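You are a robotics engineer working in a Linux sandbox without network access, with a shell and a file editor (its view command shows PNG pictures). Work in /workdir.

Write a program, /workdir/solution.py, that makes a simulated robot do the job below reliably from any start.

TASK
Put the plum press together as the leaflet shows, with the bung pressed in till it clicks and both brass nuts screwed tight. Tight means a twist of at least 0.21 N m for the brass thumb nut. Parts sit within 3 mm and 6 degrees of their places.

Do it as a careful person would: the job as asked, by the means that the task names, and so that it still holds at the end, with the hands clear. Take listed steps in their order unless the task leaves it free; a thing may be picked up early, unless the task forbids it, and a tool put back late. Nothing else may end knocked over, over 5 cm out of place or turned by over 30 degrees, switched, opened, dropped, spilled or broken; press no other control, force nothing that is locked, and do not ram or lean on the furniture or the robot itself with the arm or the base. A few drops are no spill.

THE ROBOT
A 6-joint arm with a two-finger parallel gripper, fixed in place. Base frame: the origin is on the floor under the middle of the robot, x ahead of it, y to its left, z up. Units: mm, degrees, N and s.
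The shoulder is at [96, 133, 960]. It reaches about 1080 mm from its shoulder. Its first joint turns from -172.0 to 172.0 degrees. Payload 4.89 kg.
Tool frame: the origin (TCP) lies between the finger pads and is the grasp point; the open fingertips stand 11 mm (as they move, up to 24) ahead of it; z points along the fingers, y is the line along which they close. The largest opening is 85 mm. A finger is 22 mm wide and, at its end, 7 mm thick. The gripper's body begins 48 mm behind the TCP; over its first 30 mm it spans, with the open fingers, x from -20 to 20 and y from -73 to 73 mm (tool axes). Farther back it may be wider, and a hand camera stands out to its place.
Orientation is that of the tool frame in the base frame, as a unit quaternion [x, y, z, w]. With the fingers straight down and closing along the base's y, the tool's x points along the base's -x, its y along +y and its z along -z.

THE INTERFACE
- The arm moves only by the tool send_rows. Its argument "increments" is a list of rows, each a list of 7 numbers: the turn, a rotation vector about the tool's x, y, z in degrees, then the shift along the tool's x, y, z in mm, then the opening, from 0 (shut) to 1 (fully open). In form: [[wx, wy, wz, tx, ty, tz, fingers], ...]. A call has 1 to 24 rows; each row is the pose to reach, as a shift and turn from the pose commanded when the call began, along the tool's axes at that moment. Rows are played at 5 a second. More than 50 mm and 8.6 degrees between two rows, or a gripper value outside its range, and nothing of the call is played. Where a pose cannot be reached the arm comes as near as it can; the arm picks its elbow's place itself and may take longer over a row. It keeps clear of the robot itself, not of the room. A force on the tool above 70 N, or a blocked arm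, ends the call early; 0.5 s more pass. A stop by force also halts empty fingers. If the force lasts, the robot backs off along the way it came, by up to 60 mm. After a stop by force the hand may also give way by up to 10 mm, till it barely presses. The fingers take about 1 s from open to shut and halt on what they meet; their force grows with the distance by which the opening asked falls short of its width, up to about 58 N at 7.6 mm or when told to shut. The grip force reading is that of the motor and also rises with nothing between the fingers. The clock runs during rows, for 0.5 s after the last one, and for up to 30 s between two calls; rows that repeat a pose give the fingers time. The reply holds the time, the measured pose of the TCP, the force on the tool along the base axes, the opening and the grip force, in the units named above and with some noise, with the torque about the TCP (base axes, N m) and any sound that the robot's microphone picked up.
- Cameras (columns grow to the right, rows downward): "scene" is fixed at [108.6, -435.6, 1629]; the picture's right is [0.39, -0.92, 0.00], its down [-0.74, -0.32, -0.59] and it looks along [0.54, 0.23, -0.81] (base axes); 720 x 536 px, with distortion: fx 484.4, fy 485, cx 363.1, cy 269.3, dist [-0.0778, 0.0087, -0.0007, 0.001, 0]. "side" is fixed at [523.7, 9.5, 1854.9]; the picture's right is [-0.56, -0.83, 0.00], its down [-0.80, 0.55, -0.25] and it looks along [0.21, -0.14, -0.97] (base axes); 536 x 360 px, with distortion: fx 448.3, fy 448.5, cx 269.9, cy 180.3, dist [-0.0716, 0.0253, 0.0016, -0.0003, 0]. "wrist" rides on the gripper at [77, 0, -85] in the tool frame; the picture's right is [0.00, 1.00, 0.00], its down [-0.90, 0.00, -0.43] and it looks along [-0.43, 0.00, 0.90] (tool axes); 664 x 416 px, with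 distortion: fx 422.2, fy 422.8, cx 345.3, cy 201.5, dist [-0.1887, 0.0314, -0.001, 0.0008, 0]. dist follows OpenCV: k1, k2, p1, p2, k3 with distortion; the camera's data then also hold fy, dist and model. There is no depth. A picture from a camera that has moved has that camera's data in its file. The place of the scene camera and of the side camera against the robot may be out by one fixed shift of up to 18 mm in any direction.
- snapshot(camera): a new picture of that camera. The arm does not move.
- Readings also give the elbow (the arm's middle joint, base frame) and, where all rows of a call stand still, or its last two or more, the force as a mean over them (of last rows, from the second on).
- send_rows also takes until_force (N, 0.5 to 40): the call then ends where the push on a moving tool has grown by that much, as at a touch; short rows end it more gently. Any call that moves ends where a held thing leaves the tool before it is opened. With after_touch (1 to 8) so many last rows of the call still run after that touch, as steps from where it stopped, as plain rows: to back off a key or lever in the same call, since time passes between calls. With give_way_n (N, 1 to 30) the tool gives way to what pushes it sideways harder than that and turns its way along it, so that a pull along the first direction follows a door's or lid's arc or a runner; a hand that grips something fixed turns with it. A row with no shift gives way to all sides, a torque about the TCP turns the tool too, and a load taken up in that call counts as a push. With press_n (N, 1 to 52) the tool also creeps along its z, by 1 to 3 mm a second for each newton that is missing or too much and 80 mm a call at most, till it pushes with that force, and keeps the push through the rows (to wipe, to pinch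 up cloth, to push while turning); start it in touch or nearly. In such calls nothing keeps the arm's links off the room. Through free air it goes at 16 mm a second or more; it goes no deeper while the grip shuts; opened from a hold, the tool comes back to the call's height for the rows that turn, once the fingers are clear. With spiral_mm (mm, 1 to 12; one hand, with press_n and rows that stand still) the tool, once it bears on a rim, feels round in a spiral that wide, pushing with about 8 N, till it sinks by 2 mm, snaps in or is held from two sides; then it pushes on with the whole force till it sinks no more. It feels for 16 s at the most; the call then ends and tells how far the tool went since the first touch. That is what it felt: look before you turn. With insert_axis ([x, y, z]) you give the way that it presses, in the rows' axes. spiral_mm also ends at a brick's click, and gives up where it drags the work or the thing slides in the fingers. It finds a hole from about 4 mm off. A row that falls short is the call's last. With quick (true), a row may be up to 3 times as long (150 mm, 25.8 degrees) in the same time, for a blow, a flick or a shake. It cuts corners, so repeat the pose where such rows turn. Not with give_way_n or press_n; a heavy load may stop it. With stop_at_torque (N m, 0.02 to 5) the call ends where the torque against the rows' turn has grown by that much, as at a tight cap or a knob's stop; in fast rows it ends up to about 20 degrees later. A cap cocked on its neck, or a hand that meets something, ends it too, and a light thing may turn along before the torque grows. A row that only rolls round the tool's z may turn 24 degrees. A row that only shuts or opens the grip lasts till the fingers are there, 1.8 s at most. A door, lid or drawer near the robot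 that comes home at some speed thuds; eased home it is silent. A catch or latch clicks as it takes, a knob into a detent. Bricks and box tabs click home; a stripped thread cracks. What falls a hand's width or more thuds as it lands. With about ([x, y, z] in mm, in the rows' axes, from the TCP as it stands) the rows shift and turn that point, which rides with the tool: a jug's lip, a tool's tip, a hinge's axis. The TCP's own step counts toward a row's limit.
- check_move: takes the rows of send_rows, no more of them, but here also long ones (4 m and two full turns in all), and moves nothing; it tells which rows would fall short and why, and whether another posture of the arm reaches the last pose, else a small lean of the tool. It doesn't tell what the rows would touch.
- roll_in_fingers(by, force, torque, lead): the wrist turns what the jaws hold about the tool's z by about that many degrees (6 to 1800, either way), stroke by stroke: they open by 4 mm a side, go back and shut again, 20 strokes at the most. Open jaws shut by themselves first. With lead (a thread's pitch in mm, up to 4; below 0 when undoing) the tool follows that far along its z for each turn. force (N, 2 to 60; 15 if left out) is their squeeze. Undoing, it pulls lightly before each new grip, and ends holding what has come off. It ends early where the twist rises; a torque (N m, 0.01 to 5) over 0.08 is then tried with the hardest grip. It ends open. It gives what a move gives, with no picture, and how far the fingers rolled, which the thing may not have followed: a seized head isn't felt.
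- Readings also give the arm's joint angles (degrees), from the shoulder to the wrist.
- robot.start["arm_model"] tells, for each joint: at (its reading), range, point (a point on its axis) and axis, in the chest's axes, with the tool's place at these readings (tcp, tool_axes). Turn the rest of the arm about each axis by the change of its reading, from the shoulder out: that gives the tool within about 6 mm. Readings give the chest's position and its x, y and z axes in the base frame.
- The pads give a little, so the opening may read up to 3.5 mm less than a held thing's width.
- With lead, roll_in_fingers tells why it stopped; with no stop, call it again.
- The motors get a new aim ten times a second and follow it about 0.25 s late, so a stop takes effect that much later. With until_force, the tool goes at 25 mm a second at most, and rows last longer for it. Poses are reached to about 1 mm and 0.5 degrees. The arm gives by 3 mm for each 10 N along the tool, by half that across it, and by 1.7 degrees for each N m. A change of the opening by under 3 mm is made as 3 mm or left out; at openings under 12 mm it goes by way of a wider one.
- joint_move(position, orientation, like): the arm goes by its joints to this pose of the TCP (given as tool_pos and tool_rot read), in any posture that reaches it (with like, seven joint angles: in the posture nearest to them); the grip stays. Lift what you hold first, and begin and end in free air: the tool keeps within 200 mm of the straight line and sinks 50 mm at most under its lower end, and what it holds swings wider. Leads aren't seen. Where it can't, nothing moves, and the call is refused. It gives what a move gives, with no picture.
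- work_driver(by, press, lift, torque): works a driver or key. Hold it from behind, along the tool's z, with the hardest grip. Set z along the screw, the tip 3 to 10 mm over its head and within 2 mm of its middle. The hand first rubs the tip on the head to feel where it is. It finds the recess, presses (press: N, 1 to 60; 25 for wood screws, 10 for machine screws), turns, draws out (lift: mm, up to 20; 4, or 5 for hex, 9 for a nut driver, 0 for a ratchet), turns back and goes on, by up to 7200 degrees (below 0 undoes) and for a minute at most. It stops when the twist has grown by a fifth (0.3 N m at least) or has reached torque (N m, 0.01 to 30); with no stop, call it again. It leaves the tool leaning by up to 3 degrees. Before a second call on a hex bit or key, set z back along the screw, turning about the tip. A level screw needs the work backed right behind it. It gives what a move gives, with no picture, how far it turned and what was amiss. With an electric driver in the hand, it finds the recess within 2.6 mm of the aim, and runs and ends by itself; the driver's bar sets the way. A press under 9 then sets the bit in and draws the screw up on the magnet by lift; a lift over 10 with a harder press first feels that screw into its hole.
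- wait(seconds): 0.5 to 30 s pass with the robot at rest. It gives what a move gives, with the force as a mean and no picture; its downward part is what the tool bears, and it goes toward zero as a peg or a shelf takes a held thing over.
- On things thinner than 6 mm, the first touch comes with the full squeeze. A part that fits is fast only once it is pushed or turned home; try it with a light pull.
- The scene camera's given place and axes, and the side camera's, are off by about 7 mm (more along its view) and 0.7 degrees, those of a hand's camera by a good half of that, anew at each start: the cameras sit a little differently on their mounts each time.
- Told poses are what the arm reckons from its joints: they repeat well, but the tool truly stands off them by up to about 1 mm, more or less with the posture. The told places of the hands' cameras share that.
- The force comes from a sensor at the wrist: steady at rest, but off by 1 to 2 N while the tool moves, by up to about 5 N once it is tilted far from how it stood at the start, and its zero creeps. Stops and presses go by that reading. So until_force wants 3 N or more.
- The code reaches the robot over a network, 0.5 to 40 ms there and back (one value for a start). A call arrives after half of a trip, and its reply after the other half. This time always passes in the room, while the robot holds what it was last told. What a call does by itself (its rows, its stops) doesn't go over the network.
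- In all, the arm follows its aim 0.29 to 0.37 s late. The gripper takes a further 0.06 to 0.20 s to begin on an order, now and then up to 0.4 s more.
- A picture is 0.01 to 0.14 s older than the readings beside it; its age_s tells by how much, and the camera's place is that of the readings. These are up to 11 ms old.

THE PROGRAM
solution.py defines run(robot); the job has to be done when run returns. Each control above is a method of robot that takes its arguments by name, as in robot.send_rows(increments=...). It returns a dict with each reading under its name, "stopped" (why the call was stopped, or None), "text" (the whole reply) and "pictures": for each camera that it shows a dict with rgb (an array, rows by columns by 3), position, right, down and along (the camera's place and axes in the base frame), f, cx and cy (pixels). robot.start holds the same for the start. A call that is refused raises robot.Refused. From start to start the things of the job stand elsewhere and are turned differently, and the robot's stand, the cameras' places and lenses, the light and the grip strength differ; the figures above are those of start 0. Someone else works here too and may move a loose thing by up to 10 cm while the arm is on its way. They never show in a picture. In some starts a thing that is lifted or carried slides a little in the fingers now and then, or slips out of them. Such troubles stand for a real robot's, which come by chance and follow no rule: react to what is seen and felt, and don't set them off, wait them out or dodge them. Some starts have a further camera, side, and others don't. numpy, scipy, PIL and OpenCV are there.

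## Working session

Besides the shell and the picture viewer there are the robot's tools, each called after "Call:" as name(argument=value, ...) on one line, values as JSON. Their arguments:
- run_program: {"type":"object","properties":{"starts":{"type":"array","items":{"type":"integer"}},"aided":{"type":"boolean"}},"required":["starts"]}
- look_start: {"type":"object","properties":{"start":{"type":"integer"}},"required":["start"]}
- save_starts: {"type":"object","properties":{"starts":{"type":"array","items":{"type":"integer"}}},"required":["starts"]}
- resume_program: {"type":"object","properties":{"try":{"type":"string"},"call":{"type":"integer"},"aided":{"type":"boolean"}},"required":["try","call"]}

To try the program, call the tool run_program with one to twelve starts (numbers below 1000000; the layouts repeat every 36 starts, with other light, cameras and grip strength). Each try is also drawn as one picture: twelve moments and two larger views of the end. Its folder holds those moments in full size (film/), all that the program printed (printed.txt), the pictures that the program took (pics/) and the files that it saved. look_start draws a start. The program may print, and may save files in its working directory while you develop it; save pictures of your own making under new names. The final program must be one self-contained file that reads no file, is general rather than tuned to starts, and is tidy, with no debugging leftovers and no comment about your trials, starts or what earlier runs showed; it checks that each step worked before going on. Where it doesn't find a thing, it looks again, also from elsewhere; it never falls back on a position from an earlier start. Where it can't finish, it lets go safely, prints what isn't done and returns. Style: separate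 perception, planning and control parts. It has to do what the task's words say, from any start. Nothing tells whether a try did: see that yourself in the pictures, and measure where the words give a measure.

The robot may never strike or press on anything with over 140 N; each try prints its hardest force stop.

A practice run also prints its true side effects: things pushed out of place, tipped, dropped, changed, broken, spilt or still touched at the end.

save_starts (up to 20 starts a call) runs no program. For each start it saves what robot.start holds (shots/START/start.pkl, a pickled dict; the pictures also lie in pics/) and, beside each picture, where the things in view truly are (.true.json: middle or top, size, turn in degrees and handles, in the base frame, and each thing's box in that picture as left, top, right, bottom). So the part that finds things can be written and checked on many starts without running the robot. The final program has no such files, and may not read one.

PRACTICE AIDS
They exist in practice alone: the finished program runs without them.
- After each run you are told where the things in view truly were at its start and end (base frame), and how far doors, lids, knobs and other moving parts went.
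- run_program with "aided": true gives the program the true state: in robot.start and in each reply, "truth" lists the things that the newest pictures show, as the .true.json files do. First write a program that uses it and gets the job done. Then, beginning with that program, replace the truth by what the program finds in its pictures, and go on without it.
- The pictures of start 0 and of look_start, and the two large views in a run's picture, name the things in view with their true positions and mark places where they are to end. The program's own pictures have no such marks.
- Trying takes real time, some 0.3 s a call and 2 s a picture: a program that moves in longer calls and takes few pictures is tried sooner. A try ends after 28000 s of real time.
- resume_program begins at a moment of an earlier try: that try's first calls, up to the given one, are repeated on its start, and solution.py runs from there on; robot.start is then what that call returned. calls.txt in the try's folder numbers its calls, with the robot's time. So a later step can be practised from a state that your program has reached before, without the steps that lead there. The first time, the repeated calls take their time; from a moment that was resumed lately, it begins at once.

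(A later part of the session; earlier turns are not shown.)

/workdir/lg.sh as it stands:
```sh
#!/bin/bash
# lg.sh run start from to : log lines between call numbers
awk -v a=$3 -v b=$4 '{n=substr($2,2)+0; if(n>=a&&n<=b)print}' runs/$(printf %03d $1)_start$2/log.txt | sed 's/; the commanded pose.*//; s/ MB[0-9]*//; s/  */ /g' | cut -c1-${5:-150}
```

View /workdir/tmp/a.png

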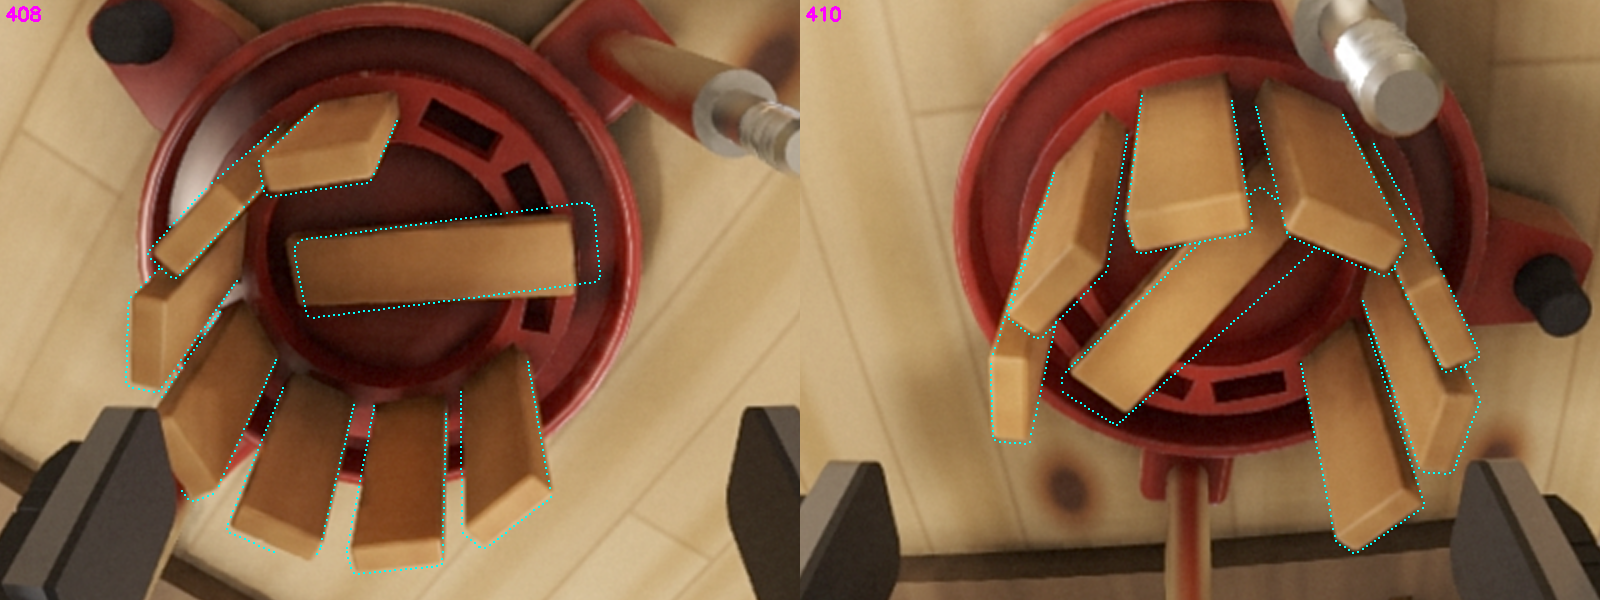

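```bash
cd /workdir; export OMP_NUM_THREADS=1; ./lg.sh 28 32 200 322 190 | sed 's/^ *[0-9.]* //' | grep -a "PLAN\|DRAG\|PRINT\|CONFIRM\|cand" | cut -c1-150; ./lg.sh 28 20 285 315 190 | sed 's/^ *[0-9.]* //' | grep -a "PLAN\|DRAG\|PRINT\|CONFIRM\|cand\|check st" | cut -c1-150;  ./lg.sh 28 22 35 47 190 | sed 's/^ *[0-9.]* //'| cut -c1-150
```

```text
#204 PRINT DROP stave [ 734. -324. 975.] r50
#204 PRINT Setback: dropped.
#211 cand stave v 207,209,211 (0.79 n147 729.3 -321.3 774.8 y-93 t90) (0.72 n133 719.7 -320.8 774.9 y-93 t90) (0.67 n147 741.2 -321.8 774.8 y-93 t90) 
#211 CONFIRM stave True d1 ([687.0, -320.0, 776.0], 90) 
#211 PLAN stave none 8s
#211 DRAG stave [ 687. -319. 775.] None 3s
#217 PLAN stave none 7s
#217 DRAG stave [ 687. -319. 775.] None 3s
#217 PLAN stave [ 807. -174. 786.] t0 final [ 729. -334. 800.] w8 lean 0/0 acc 0.0/0.0 1s
#227 PRINT DROP stave [ 767. -254. 975.] r104
#227 PRINT Setback: dropped.
#234 cand stave v 230,232,234 (0.06 n106 731.9 -278.2 864.3 y17 t22) (0.04 n88 758.8 -270.5 743.4 y99 t13) (0.02 n168 734.5 -310.3 867.6 y59 t56) 10.5
#234 cand stave v 230,232,234 (0.72 n71 737.4 -321.2 780.4 y-93 t90) (0.75 n65 728.3 -320.6 781.1 y-92 t90) (0.44 n98 752.1 -321.9 780.2 y-93 t90) 31.
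#234 CONFIRM stave True d167 ([808.0, -198.0, 760.0], 90) PHANTOM
#234 PLAN stave none 8s
#234 DRAG stave [ 694. -319. 784.] (array([24., 6., 0.]), 17) 0s
#247 cand stave v 242,244,247 (0.31 n69 729.5 -320.1 781.1 y-92 t92) (0.21 n55 647.6 -316.0 783.8 y88 t87) (0.10 n131 739.5 -321.9 781.7 y-98 t86) 9.0
#247 cand stave v 242,244,247 (0.23 n85 643.7 -316.7 781.3 y88 t92) (0.14 n155 729.1 -317.8 785.7 y-84 t94) (0.12 n100 677.7 -362.7 771.3 y170 t1) 21.
#247 CONFIRM stave False d167 ([808.0, -198.0, 760.0], 90) 
#255 cand stave v 249,251,253,255 (0.45 n153 848.1 -203.5 766.7 y-96 t93) (0.41 n159 764.3 -192.9 766.2 y83 t93) (0.35 n156 848.7 -204.9 758.3 y-99 t8
#261 cand stave v 257,259,261 (0.57 n269 765.2 -191.8 758.3 y82 t90) (0.56 n266 849.2 -203.9 758.6 y-98 t90) (0.35 n269 757.3 -190.1 759.6 y82 t89) 3.
#261 CONFIRM stave True d1 ([808.0, -198.0, 760.0], 90) 
#261 PLAN stave none 4s
#261 DRAG stave [ 687. -319. 775.] None 3s
#267 PLAN stave [ 807. -198. 760.] t90 rest [ 842. -192. 760.] w22 lean 0/0 acc 0.5/0.5 11s
#290 cand stave v 286,288,290 (0.64 n291 842.9 -150.7 761.7 y-0 t90) (0.64 n293 842.2 -235.6 759.3 y180 t90) (0.51 n290 842.9 -141.1 761.7 y-0 t90) 3.
#290 CONFIRM stave True d2 ([843.0, -193.0, 760.0], 90) 
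#290 PLAN stave none 1s
#290 DRAG stave [ 843. -193. 762.] (array([24., -6., 0.]), 0) 0s
#301 cand stave v 297,299,301 (0.61 n235 842.7 -150.5 758.4 y-0 t90) (0.54 n285 842.8 -235.3 759.8 y180 t90) (0.35 n241 842.7 -139.0 758.4 y-0 t90) 3.
#301 CONFIRM stave True d1 ([843.0, -193.0, 760.0], 90) 
#301 PLAN stave none 1s
#301 DRAG stave [ 843. -193. 759.] (array([-24., 6., 0.]), 0) 0s
#312 cand stave v 308,310,312 (0.70 n293 842.4 -150.7 758.9 y-0 t90) (0.61 n292 842.8 -235.8 760.7 y-180 t90) (0.50 n291 842.9 -159.5 761.1 y0 t90) 4.
#312 CONFIRM stave True d1 ([843.0, -193.0, 760.0], 90) 
#312 PLAN stave [ 842. -193. 760.] t90 rest [ 914. -279. 786.] w22 lean 42/48 acc 0.5/0.0 2s
#291 cand stave v 287,289,291 (0.40 n242 800.9 -419.4 747.1 y135 t90) (0.39 n248 860.9 -359.6 751.9 y-45 t90) (0.25 n273 850.6 -363.0 771.1 y-45 t90) 
#291 cand stave v 287,289,291 (0.40 n249 860.9 -359.6 751.8 y-45 t90) (0.40 n242 800.9 -419.4 747.1 y135 t90) (0.32 n251 859.4 -357.9 760.1 y-39 t97) 
#291 CONFIRM stave True d8 ([831.0, -390.0, 744.0], 90) PHANTOM
#291 PLAN stave none 1s
#291 DRAG stave [ 831. -390. 752.] (array([35., 61., 0.]), 0) 0s
#303 cand stave v 298,300,303 (0.45 n216 800.9 -419.7 744.7 y135 t90) (0.45 n216 861.3 -360.0 744.1 y-45 t90) (0.32 n216 797.6 -419.8 772.5 y134 t103)
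#303 cand stave v 298,300,303 (0.45 n220 800.9 -419.7 744.7 y135 t90) (0.44 n220 861.6 -360.1 744.0 y-45 t90) (0.28 n217 844.4 -376.0 753.9 y-44 t92) 
#303 CONFIRM stave True d0 ([831.0, -390.0, 744.0], 90) 
#303 PLAN stave [ 831. -390. 744.] t90 rest [ 548. -385. 760.] w22 lean 0/0 acc 0.5/0.5 14s
#306 check stave v 306 0.62 n168 [ 0.7 0.3 0.1 0.1 -0.1 0.4]
#312 PRINT DROP stave [ 832. -390. 912.] r125
#312 PRINT Setback: dropped.
#35 cand hoop v 31,33,35 (0.63 n1060 1056.5 -130.8 752.5 y-72 t13) (0.11 n1082 1051.6 -123.9 765.7 y-63 t15) (0.10 n1177 1044.6 -133.2 763.9 y90 t9) 1
#35 CONFIRM hoop True d1 ([1058.0, -130.0, 761.0], 13) 
#35 cand piston v 14,16,18,21 (0.54 n364 910.3 -70.9 755.8 y-144 t0) (0.17 n369 912.0 -69.6 772.8 y-135 t28) (0.16 n378 913.4 -72.8 769.0 y135 t22) 8.
#41 cand piston v 37,39,41 (0.16 n472 896.8 -100.1 759.6 y77 t20) (0.07 n512 902.4 -89.3 776.4 y107 t31) (0.06 n494 897.0 -92.5 766.9 y29 t27) 1.6s
#41 CONFIRM piston False d30 ([898.0, -98.0, 797.0], 0) MISSED
#41 cand handle v 23,25,27,29 (0.54 n362 491.1 -520.0 763.6 y45 t0) (0.31 n347 491.1 -520.0 763.6 y-135 t74) (0.30 n346 491.1 -520.1 763.7 y45 t108) 1
#47 cand handle v 43,45,47 (0.55 n473 491.3 -519.8 763.4 y45 t1) (0.30 n437 491.3 -519.9 763.5 y45 t76) (0.30 n439 491.3 -519.8 763.5 y-135 t105) 1.4s
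#47 CONFIRM handle True d1 ([492.0, -520.0, 764.0], 0) 
#47 cand nut v 23,25,27,29 (0.67 n187 420.1 -465.4 763.5 y72 t0) (0.66 n107 572.3 -270.0 747.7 y-0 t1) (0.38 n152 572.5 -270.1 752.5 y180 t179) 3.0s
```

```bash
cd /workdir; ls; wc -l src/*; cat mk.sh; cat src/85_steps.py
```

```text
base.py
dbg.py
ed.py
exp1.py
exp10.py
exp11.py
exp12.py
exp2.py
exp3.py
exp4.py
exp5.py
exp6.py
exp7.py
exp8.py
exp9.py
fit_fing.py
fit_pan.py
fit_parts.py
lg.sh
lib.py
mk.sh
mkres.py
pics
rig.py
runs
rv.py
shapefit.py
shots
solution.py
src
start0
tmp
tools.py
    21 src/00_head.py
   240 src/10_geometry.py
   154 src/20_models.py
   389 src/30_vision.py
   263 src/40_scene.py
    82 src/50_reach.py
    99 src/55_room.py
   335 src/60_grasps.py
   173 src/70_arm.py
   207 src/75_survey.py
   154 src/80_work.py
   202 src/85_steps.py
     9 src/90_main.py
  2328 total
#!/bin/bash
# ./mk.sh [extra.py]: debug build; ./mk.sh final: clean build
cd /workdir
join() { python - "$@" <<'PY'
import sys
print("\n\n\n".join(open(f).read().strip("\n") for f in sys.argv[1:]))
PY
}
if [ "$1" = final ]; then join src/*.py > solution.py; else join src/*.py dbg.py "$@" > solution.py; fi
python -m pyflakes solution.py 2>/dev/null | head; python -c "import ast;ast.parse(open('solution.py').read())"
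# ======================================================================
# Control: the steps of the leaflet
# ======================================================================

STEPS = (Bung, Stave, Hoop, Piston, Yoke, Nut, Handle)
TRIES_PER_PART, TRIES_IN_ALL = 36, 260
NUT_GRIP, NUT_CLEAR, NUT_TWIST, NUT_TURNS = 24.0, 38.0, 0.45, 11


class Builder:
    """Puts the press together.

    doubted is a part that has to be looked for, and seen the one that has just been found. shaken tells that
    the press has to be looked over. tries and shunned tell what was tried since the last part was fitted.
    """

    def __init__(self, porter):
        self.porter, self.surveyor, self.pilot = porter, porter.surveyor, porter.pilot
        self.arm, self.scene = porter.arm, porter.scene
        self.doubted, self.seen, self.shaken = None, None, False
        self.tries, self.shunned = 0, []

    def undone(self):
        return [kind for kind in STEPS if not self.scene.all(Pan) or self.scene.open_places(kind)]

    def assemble(self):
        for _ in range(TRIES_IN_ALL):
            if not (self.undone() or self.shaken):
                return
            if self.tries == TRIES_PER_PART:
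                break
            self.tries += 1
            try:
                self.advance()
            except Setback as setback:
                print(f"Setback: {setback}.")
                self.shaken |= self.pilot.note_loss()
                self.seen = None
        raise DeadEnd("the work makes no headway")

    def advance(self):
        """Does what is most urgent."""
        if self.pilot.hold:
            self.go_on(self.pilot.hold)
        elif self.doubted:
            self.look_again(self.doubted)
        elif any(self.move_on(thing, direct=False) for thing in self.strays()):
            return
        elif self.shaken:
            self.shaken = not self.surveyor.review_press()
        elif not any(self.move_on(thing, direct=True) for thing in self.waiting()):
            self.doubted = self.waiting()[0]
            raise Setback(f"there is no way to move the {self.doubted.kind.name}")

    def is_due(self, kind):
        return not self.shaken and kind in self.undone()[:1]

    def loose(self, *kinds):
        return [thing for thing in self.scene.all(*kinds) if not thing.fitted]

    def strays(self):
        """The loose parts that lie on the press out of their turn, the highest first."""
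        axis = self.scene.pan.pose[:2, 3]
        return sorted((thing for thing in self.loose(*STEPS) if not self.is_due(thing.kind)
                       and np.linalg.norm(thing.marks[:, :2] - axis, axis=1).min() < 62),
                      key=lambda thing: -thing.middle[2])

    def waiting(self):
        """The loose parts of the step that is due: first those that have fallen over, then the farthest."""
        return sorted(self.loose(self.undone()[0]), reverse=True,
                      key=lambda thing: (10 < tilt_of(thing.pose) < 170, np.linalg.norm(thing.middle - SHOULDER)))

    def look_again(self, thing):
        """Finds a part that was set down or lost; it may have come to lie in an open place."""
        self.seen, self.doubted = self.surveyor.find_again(thing), None
        if any(agree(thing.kind, self.seen.pose, T) for T in self.scene.open_places(thing.kind)):
            self.accept(self.seen)

    def move_on(self, thing, direct):
        """Brings a part nearer to its place, by dragging if it cannot be grasped. Returns False if there is no way."""
        if move := plan_move(self.scene, thing, self.shunned, direct):
            self.doubted = thing
            self.shunned.append(thing.pose @ move.grasp)
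            self.porter.take(thing, move, thing is self.seen)
            self.put(thing, move)
        elif drag := plan_drag(self.scene, thing, self.shunned):
            self.doubted = thing
            self.shunned.append(drag[0])
            self.porter.drag(thing, *drag)
        return self.doubted is thing or thing.fitted

    def go_on(self, hold):
        """Plans anew for a part that is still in the hand after a setback, in the end to take it anew."""
        hold.setbacks += 1
        direct, held = hold.setbacks < 3 and self.is_due(hold.thing.kind), (inverse(hold.pose), hold.width)
        if hold.setbacks < 5 and (move := plan_move(self.scene, hold.thing, (), direct, held)):
            self.put(hold.thing, move)
        else:
            self.porter.put_aside()

    def put(self, thing, move):
        self.porter.bring(move)
        if thing.kind is Bung and move.final:
            self.press_bung(thing, move)
        else:
            self.porter.let_go(move)
        if move.final and self.surveyor.is_seated(thing):
            self.accept(thing)

    def accept(self, thing):
        """Goes on from a part that is seen in its place."""
        thing.fitted, self.doubted = True, None
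        self.tries, self.shunned = 0, []
        if thing.kind is Nut:
            self.screw_down(thing)
        self.shaken |= not self.undone()

    def press_bung(self, bung, move):
        """Starts the held bung in its hole, lets go, and presses on its top till it clicks."""
        clicked = self.clicks((10, 20))
        if not clicked and self.porter.height_over(move.target) > BUNG_PROUD - 1.5:
            self.pilot.rise(HOVER)
            raise Setback("the bung does not go into its hole")
        self.porter.let_go(move)
        if not clicked:
            clicked = self.porter.touch(plan_push(self.scene, bung)) and self.clicks((20, 30, 38, 45, 52))
            self.pilot.rise(HOVER)
        if not clicked:
            raise Setback("the bung did not click")

    def clicks(self, forces):
        """Presses down with one force after the other. Returns as soon as there is a click."""
        for force in forces:
            self.arm.press(force)
            if self.arm.heard("snap", "click"):
                return True
        return False

    def screw_down(self, nut):
        """Screws the nut tight, and sees that it has come down on the yoke."""
        for _ in range(3):
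            home = np.append(nut.middle[:2], self.scene.pan.pose[2, 3] + NUT_HOME)
            try:
                self.turn_home(nut, plan_stroke(home))
            except Setback as setback:
                print(f"Setback: {setback}.")
                self.arm.grip(NUT_CLEAR)
                self.pilot.rise(HOVER)
            else:
                nut.pose = pose(home, nut.pose[:3, :3])
                self.pilot.rise(HOVER)
                if self.surveyor.is_seated(nut):
                    return
            self.surveyor.find_pan_again()
            self.surveyor.measure_height(nut)
        nut.fitted = False
        raise DeadEnd("a nut could not be screwed tight")

    def turn_home(self, nut, stroke):
        """Turns the nut stroke by stroke, following its thread, till it is tight."""
        arm, start = self.arm, -stroke.span / 2

        def tool(angle):
            return stroke.tool(max(height - NUT_PITCH * (angle - start) / 360, -0.5), angle)

        height = nut.middle[2] - stroke.home[2]
        self.pilot.travel(within_reach(raised(tool(start), HOVER)), NUT_CLEAR)
        arm.move(raised(tool(start), 25))
        if arm.feel(tool(start), TOUCH):
            raise Setback("the fingers do not get round the nut")
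        for _ in range(int(NUT_TURNS * 360 / stroke.span)):
            zero = arm.twist
            arm.grip(NUT_GRIP)
            poses = [tool(angle) for angle in steps(start, -start, 8 if height < 2.6 else stroke.fast_step)]
            tight = not arm.play_all(poses, stop_at_torque=0.15) and self.tighten(stroke, zero)
            angle = stroke.angle_of(arm.aim)
            height = max(height - NUT_PITCH * (angle - start) / 360, -0.5)
            arm.grip(NUT_CLEAR)
            if tight:
                return
            arm.play_all([stroke.tool(height, back) for back in (angle, *steps(angle, start, stroke.fast_step))])
        raise Setback("the nut does not get tight")

    def tighten(self, stroke, zero):
        """Turns on in small steps with the hardest grip. Returns whether the twist rose to that of a tight nut."""
        arm = self.arm
        arm.grip(0)
        for _ in range(14):
            arm.play([stroke.turned(arm.aim, 2)] * 2)
            if arm.twist - zero > NUT_TWIST:
                arm.rest()
                if arm.twist - zero > NUT_TWIST - 0.08:
                    return True
        return False

    def withdraw(self):
        """Leaves nothing in the hand, and takes it clear of the work."""
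        self.pilot.note_loss()
        with suppress(Setback):
            if self.pilot.hold:
                self.porter.put_aside()
            self.pilot.rise(120)
```

```bash
cd /workdir; cat src/80_work.py src/90_main.py; cat dbg.py; cat mkres.py
```

```text
# ======================================================================
# Control: taking parts up and setting them down
# ======================================================================

TOUCH, DRAG, SNAG, PUSH = 6.0, 8.0, 10.0, 14.0


class Porter:
    """Takes a part, carries it and lowers it to its target, checking by sight and touch as it goes."""

    def __init__(self, surveyor):
        self.surveyor, self.pilot, self.arm, self.scene = surveyor, surveyor.pilot, surveyor.arm, surveyor.scene

    def take(self, thing, move, just_seen):
        arm, away = self.arm, HOVER * move.taking.away
        self.pilot.travel(moved(thing.pose @ move.grasp, away), move.taking.opening)
        found = self.scene.check(thing, [arm.look()])
        if found.count > 40:
            shifted = np.linalg.norm(apply(found.pose, thing.kind.shape.middle) - thing.middle)
            if found.score > thing.kind.score and shifted < 3:
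                thing.pose = between(thing.pose, found.pose, 0.6)
            elif not just_seen:
                raise Setback(f"the {thing.kind.name} is not where it was")
        goal = thing.pose @ move.grasp
        arm.move(moved(goal, away))
        if not arm.feel(goal, TOUCH) or gap(arm.pose, goal)[0] < 1.5:
            off = untwist(inverse(arm.pose) @ goal)
            arm.grip(0)
            if -3.5 < arm.width - move.width < 3:
                self.pilot.hold = Hold(thing, shift(off[0], 0, off[2]) @ inverse(move.grasp), arm.width)
                return self.lift(goal, move)
            arm.grip(move.taking.opening)
        arm.move(moved(goal, away))
        raise Setback(f"the fingers missed the {thing.kind.name}")

    def lift(self, goal, move):
        """Lifts the part just grasped, and lets go of it again if it is caught."""
        arm, hold = self.arm, self.pilot.hold
        if not self.comes_up(goal, HOVER):
            self.pilot.hold = None
            arm.grip(move.taking.opening)
            arm.move(moved(goal, HOVER * move.taking.away))
            raise Setback(f"the {hold.thing.kind.name} is caught")

    def comes_up(self, start, height):
        """Whether the held part can be lifted from this pose of the tool. If not, the hand goes back there."""
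        caught = self.arm.feel(raised(start, height), SNAG, 5.0)
        self.pilot.check_hold()
        if caught:
            self.arm.play(leg(self.arm.aim, start, 4.0))
        return not caught

    def study(self, move):
        """Looks how the part sits in the fingers and where the pan stands. Returns the tool's pose at the target."""
        self.pilot.check_hold()
        hold, pan, view = self.pilot.hold, self.scene.pan, self.arm.look()
        kind, before = hold.thing.kind, pan.pose
        found = held_pose(kind, hold.pose, self.arm.width, view, self.scene.cover(view.tool[:3, 3], 0, hold.thing))
        if found.score > 0.6 * kind.score:
            hold.pose = found.pose
        hold.thing.pose = view.tool @ hold.pose
        if move.final:
            self.surveyor.follow_pan(view)
            move.target = pan.pose @ inverse(before) @ move.target
        distance, angle = gap(inverse(hold.pose), move.grasp)
        if distance > 3 or angle > 5 or gap(pan.pose, before)[0] > 5:
            raise Setback(f"the {kind.name} has slid in the fingers, or the pan has moved")
        return move.target @ inverse(hold.pose)

    def height_over(self, target):
        """How far the held part's middle is above where it is to be."""
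        hold = self.pilot.hold
        return float(apply(self.arm.pose @ hold.pose - target, hold.thing.kind.shape.middle)[2])

    def bring(self, move):
        """Carries the part over its target and lowers it till it bears there, or is held fast."""
        arm, hold = self.arm, self.pilot.hold
        kind = hold.thing.kind
        high = max(HOVER, self.pilot.room().rise_over(apply(move.target, kind.shape.sketch)) + 15)
        socketed = any(np.linalg.norm(apply(move.target - T, kind.shape.middle)) < 2 for T in self.scene.sockets(kind))
        low = 8 + (kind.depth if socketed or move.final else 0)
        goal = move.target @ inverse(hold.pose)
        self.pilot.travel(within_reach(raised(goal, high)))
        goal = self.study(move)
        try:
            for spiral in (0, 3, 5):
                arm.move(raised(goal, self.height_over(move.target)))
                if arm.feel(raised(goal, low), TOUCH, 5.0):
                    break
                goal = self.study(move)
                arm.move(raised(goal, low))
                arm.feel(raised(goal, -3), TOUCH)
                if self.work_in(move.target, spiral):
                    return
                arm.ease()
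                if not self.comes_up(arm.aim, max(low - self.height_over(move.target), 8)):
                    return
            raise Setback(f"the {kind.name} does not go down to its place")
        except Setback:
            self.pilot.rise(raised(goal, high)[2, 3] - arm.aim[2, 3])
            raise

    def work_in(self, target, spiral):
        """Feels round for the way in if the part bears on a rim, and pushes if it is caught. Returns whether it is down."""
        arm, kind = self.arm, self.pilot.hold.thing.kind

        def is_caught():
            return kind.proud < self.height_over(target) < kind.depth - 3

        if spiral and self.height_over(target) > max(kind.proud, kind.depth - 3):
            arm.press(10, rows=3, spiral_mm=spiral)
        if is_caught():
            arm.feel(raised(arm.aim, -self.height_over(target) - 6), PUSH)
        if is_caught():
            arm.press(10, rows=3, spiral_mm=2)
        self.pilot.check_hold()
        return self.height_over(target) < kind.proud

    def let_go(self, move):
        arm, hold = self.arm, self.pilot.hold
        arm.ease()
        hold.thing.pose, self.pilot.hold = move.target if move.final else move.outcome, None
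        arm.grip(move.leaving.opening)
        arm.move(moved(arm.aim, HOVER * move.leaving.away), step=12)

    def touch(self, tool):
        """Lowers the shut fingertips to this pose. Returns whether they met something."""
        self.pilot.travel(raised(tool, HOVER), 0)
        return self.arm.feel(raised(tool, -4), TOUCH)

    def drag(self, thing, tool, way):
        """Slides a part along with the shut fingertips pressed on it."""
        arm = self.arm
        if self.touch(tool) and gap(arm.pose, tool)[0] < 6:
            arm.press(DRAG)
            start = arm.pose
            arm.feel(moved(arm.aim, way), PUSH)
            thing.pose = moved(thing.pose, (arm.pose - start)[:3, 3])
        self.pilot.rise(HOVER)

    def put_aside(self):
        """Sets the held part down as it is: on a free spot, or else right below."""
        arm, hold = self.arm, self.pilot.hold
        spots = free_spots(self.scene, self.pilot.room(), hold.thing, arm.pose @ hold.pose)
        for spot in sorted(spots, key=lambda spot: np.linalg.norm(spot - arm.pose[:3, 3])):
            with suppress(Setback):
                target = standing_on(hold.thing.kind.shape, spot, arm.pose @ hold.pose)
                self.pilot.travel(raised(target @ inverse(hold.pose), HOVER))
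                break
        arm.feel(raised(arm.aim, TABLE - arm.aim[2, 3]), TOUCH)
        arm.ease()
        hold.thing.pose, self.pilot.hold = arm.pose @ hold.pose, None
        arm.grip(hold.width + 10)
        self.pilot.rise(HOVER)
def run(robot):
    surveyor = Surveyor(Pilot(Arm(robot), Scene()))
    builder = Builder(Porter(surveyor))
    try:
        surveyor.survey()
        builder.assemble()
    except (Setback, DeadEnd) as trouble:
        print(f"Stopped: {trouble}. Not done: {', '.join(kind.name for kind in builder.undone())}.")
    builder.withdraw()

import pickle, time, traceback, builtins
np.set_printoptions(precision=1,suppress=True,linewidth=200)
DBG=dict(meta=[],arm=None,scenes=[],scene=None,calls=0,pilot=None)
LOG=open('log.txt','w')
import resource
def now(): return '%6.1f #%d'%(DBG['arm'].reply['t'],DBG['calls']) if DBG['arm'] else ''
def rss(): return 'MB%d'%(resource.getrusage(0).ru_maxrss//1024)
def log(*a): builtins.print(now(),*a,file=LOG,flush=True)
def print(*a): log('PRINT',*a); 'Setback: dropped' in a[0] or builtins.print('#%d'%DBG['calls'],*[str(x).replace('Setback: ','').replace('the ','').replace('; commanded pose is now measured one','')[:70] for x in a])
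def desc(f): return '(%.2f n%d %s y%.0f t%.0f)'%(f.score,f.count,' '.join('%.1f'%x for x in f.pose[:3,3]),yaw_of(f.pose),tilt_of(f.pose)) if f.pose is not None else 'none'
def wrapm(owner,name,after,before=None):
    old=getattr(owner,name) if not isinstance(owner,dict) else owner[name]
    def new(*a,**k):
        if before: before(*a,**k)
        t0=time.process_time(); r=old(*a,**k)
        if after: after(r,time.process_time()-t0,*a,**k)
        return r
    if isinstance(owner,dict): owner[name]=new
    else: setattr(owner,name,new)
G=globals()
class Counting:
    def __init__(s,robot): s._r=robot
    def __getattr__(s,n):
        f=getattr(s._r,n)
        if n not in ('send_rows','snapshot','wait','roll_in_fingers','joint_move','check_move'): return f
        def g(*a,**k):
            if 'open' in DBG:
                o=DBG.pop('open')
                for row in k['increments'][-3:]: row[6]=o
            DBG['calls']+=1; r=f(*a,**k)
            x=[l for l in r['text'].split('\n') if l.lower().startswith(('heard','the tool went')) ]
            if r.get('stopped') and 'as much as was asked' not in r['stopped'] or x: log('   !',str(r.get('stopped'))[:110],x)
            return r
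        return g
wrapm(Arm,'__init__',lambda r,dt,s,robot:(DBG.update(arm=s),setattr(s,'robot',Counting(robot))))
wrapm(Pilot,'__init__',lambda r,dt,s,arm,scene:DBG.update(pilot=s,scene=scene))
def snap_scene(): return [(t.kind.name,t.pose.copy(),t.fitted) for t in DBG['scene'].things]
def _look(v,dt,s):
    h=DBG['pilot'].hold
    v.index=DBG['calls']; DBG['meta'].append(dict(truth=s.reply.get('truth'),call=DBG['calls'],tool=v.tool,width=s.width,mount=s.mount,t=s.reply['t'],told=v.told,things=snap_scene(),hold=h and (DBG['scene'].things.index(h.thing),h.pose,h.width)))
wrapm(Arm,'look',_look)
def idx(views): return ','.join(str(getattr(v,'index','f')) for v in views)
def _cand(r,dt,s,kind,views,*a,**k):
    out=r[:1]
    for f in r[1:]:
        if len(out)<3 and all(gap(f.pose,g.pose)[0]>8 or angle_between(f.pose[:3,2],g.pose[:3,2])>15 for g in out): out.append(f)
    log('cand',kind.name,'v',idx(views),*map(desc,out),'%.1fs'%dt,rss())
wrapm(Scene,'candidates',_cand)
wrapm(Scene,'loaded_board',lambda r,dt,s,kind,views:log('board',kind.name,desc(r)))
wrapm(Scene,'check',lambda r,dt,s,t,views,*a,**k:log('check',t.kind.name,'v',idx(views[-3:]),'%.2f n%d'%(r.score,r.count),untwist(pose(-t.middle)@r.pose@inverse(t.pose)@pose(t.middle))))
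wrapm(Scene,'check_pan',lambda r,dt,s,views,*a,**k:log('  pan v',idx(views[-3:]),'%.2f n%d'%(r.score,r.count),(r.pose-s.pan.pose)[:2,3],'%.1f'%wrap(yaw_of(r.pose)-yaw_of(s.pan.pose))))
wrapm(G,'calibrate',lambda r,dt,*a:log('calib',desc(r[0]),untwist(inverse(CAMERA_MOUNT)@r[1])))
def _held(r,dt,kind,in_tool,width,view,*a):
    P=shift(z=finger_reach(width)-8); log('  held',kind.name,'v',view.index,'%.2f n%d'%(r.score,r.count),untwist(inverse(P)@r.pose@inverse(in_tool)@P),'w%.1f'%width)
wrapm(G,'held_pose',_held)
def lean(T): return round(angle_between(T[:3,2],-UP))
wrapm(G,"plan_drag",lambda r,dt,sc,t,*a:log("DRAG",t.kind.name,np.round(t.middle),r and (np.round(r[1]),lean(r[0])),"%.0fs"%dt))
def _plan(m,dt,scene,t,*a,**k):
    if m is None: return log('PLAN',t.kind.name,'none %.0fs'%dt)
    A,B=t.pose@m.grasp,m.target@m.grasp
    log('PLAN',t.kind.name,np.round(t.middle),'t%.0f'%tilt_of(t.pose),'final' if m.final else 'rest',np.round(apply(m.target,t.kind.shape.middle)),'w%.0f'%m.width,'lean %d/%d'%(lean(A),lean(B)),'acc %.1f/%.1f'%(m.taking.cost,m.leaving.cost),'%.0fs'%dt,rss())
wrapm(G,'plan_move',_plan)
def _feel(r,dt,s,goal,*a,**k):
    if r: log('  touch',(s.pose-goal)[:3,3],'F',s.force)
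wrapm(Arm,'feel',_feel)
wrapm(Arm,'press',lambda r,dt,s,force,*a,**k:log('  press',force,k or '',s.pose[:3,3],'F',s.force,'w',s.width))
wrapm(Arm,'grip',lambda r,dt,s,o:o==0 and log('  grip w',s.width,'F',s.force))
def _confirm(r,dt,s,kind,guess,*a):
    T=[t for m in DBG['meta'][-3:] for t in (m['truth'] or []) if kind.name==t['name'].split()[-1]]
    known=[t.middle for t in s.scene.all(kind) if t is not r]
    T=[t for t in T if all(np.linalg.norm(np.array(t['centre'])-k)>10 for k in known)]
    p=r.middle if r else apply(guess,kind.shape.middle); t=min(T,key=lambda t:np.linalg.norm(t['centre']-p),default=None); d=np.linalg.norm(t['centre']-p) if t else 999
    if DBG['meta'][-1]['truth'] is not None:
        log('CONFIRM',kind.name,bool(r),'d%.0f'%d,t and (t['centre'],t['tilt']),'PHANTOM' if r and d>7 else 'MISSED' if not r and d<60 else '')
wrapm(Surveyor,'confirm',_confirm)
def _move(s,*w,**k):
    try: return _move0(s,*w,**k)
    except Setback as e:
        if 'short' in str(e): log('  SHORT',untwist(inverse(s.pose)@w[-1]),w[-1][:3,3],lean(w[-1]),posture(w[-1]),s.reply['text'][:300].replace('\n',' | '))
        raise
_move0=Arm.move; Arm.move=_move
wrapm(Builder,'tighten',lambda r,dt,s,st,zero:log('  tighten',st.span,r,'z %.1f'%s.arm.pose[2,3],'zero',zero,'Q',DBG.pop('Q',None)),lambda s,st,zero:DBG.update(Q=[]))
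wrapm(Arm,'play',lambda r,dt,s,*a,**k:'Q' in DBG and DBG['Q'].append(s.twist))
_run=run
def run(robot):
    try: _run(robot)
    except Exception: log(traceback.format_exc()); builtins.print(traceback.format_exc()[-600:])
    finally: pickle.dump(dict(meta=DBG['meta'],things=snap_scene(),tone=DBG['arm'].table_tone),open('meta.pkl','wb'))
    builtins.print('END',now(),'CPU %.0f'%time.process_time(),rss(),'fitted',sum(t.fitted for t in DBG['scene'].things))
INJECT=dict(bung=.25,stave=.13,hoop=.3,piston=.3,yoke=.3,nut=.2,handle=.3)
RATE=1.0
def _travel(s,goal,opening=None):
    if 'rng' not in DBG: DBG['rng']=np.random.default_rng(int(s.arm.robot.start['pictures']['scene']['rgb'].sum())%100000+SALT)
    rng=DBG['rng']
    if s.hold and gap(s.arm.aim,goal)[0]>60 and DBG.get('drops',0)<6 and rng.random()<RATE*INJECT[s.hold.thing.kind.name]:
        arm=s.arm; way=s.room().route(arm.aim,goal,arm.width,apply(s.hold.pose,s.hold.thing.kind.shape.sketch))
        if way:
            DBG['drops']=DBG.get('drops',0)+1
            poses=[T for A,B in zip((arm.aim,*way),way) for T in leg(A,B)+[B]]; poses+=[poses[-1]]*3
            k=int(rng.integers(0,len(poses)-2)); poses=poses[:k+3]
            if len(poses)>24: arm.play_all(poses[:-24]); poses=poses[-24:]
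            DBG['open']=(arm.width+9)/85; arm.play(poses); arm.grip(0)
            print('DROP',s.hold.thing.kind.name,np.round(apply(poses[-3]@s.hold.pose,s.hold.thing.kind.shape.middle)),'r%.0f'%np.linalg.norm((poses[-3]@s.hold.pose-s.scene.pan.pose)[:2,3]))
            raise Setback('dropped')
    return _travel0(s,goal,opening)
_travel0=Pilot.travel; Pilot.travel=_travel
SALT=2
"""python mkres.py RUN START CALL [code]: debug build that goes on from a snapshot call of a run"""
import sys,pickle,os
run,start,call=map(int,sys.argv[1:4]); code=sys.argv[4] if len(sys.argv)>4 else 'pass'
from rv import Run
tone=Run(run,start).tone
m=[x for x in pickle.load(open(f'runs/{run:03d}_start{start}/meta.pkl','rb'))['meta'] if x['call']==call][0]
open('tmp/res.py','w').write(f'''
RATE=0
def _run(robot):
    K={{k.name:k for k in (Pan,Rack,Tray,Leaflet)+STEPS}}
    scene=Scene(); arm=Arm(robot); arm.mount=np.array({m['mount'].tolist()}); DBG['calls']={call}; arm.table_tone=np.array({list(map(float,tone))})
    scene.things=[Thing(K[k],np.array(T),f) for k,T,f in {[(k,T.tolist(),bool(f)) for k,T,f in m['things']]}]
    surveyor=Surveyor(Pilot(arm,scene)); builder=Builder(Porter(surveyor)); DBG['rng']=np.random.default_rng(SALT)
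    hold={m['hold'] and (m['hold'][0],m['hold'][1].tolist(),m['hold'][2])}
    if hold: builder.pilot.hold=Hold(scene.things[hold[0]],np.array(hold[1]),hold[2]); arm.opening=0; builder.doubted=builder.pilot.hold.thing
    {code}
    try: builder.assemble()
    except (Setback,DeadEnd) as e: print('Stopped: %s'%e)
    builder.withdraw()
''')
os.system('./mk.sh tmp/res.py')
```

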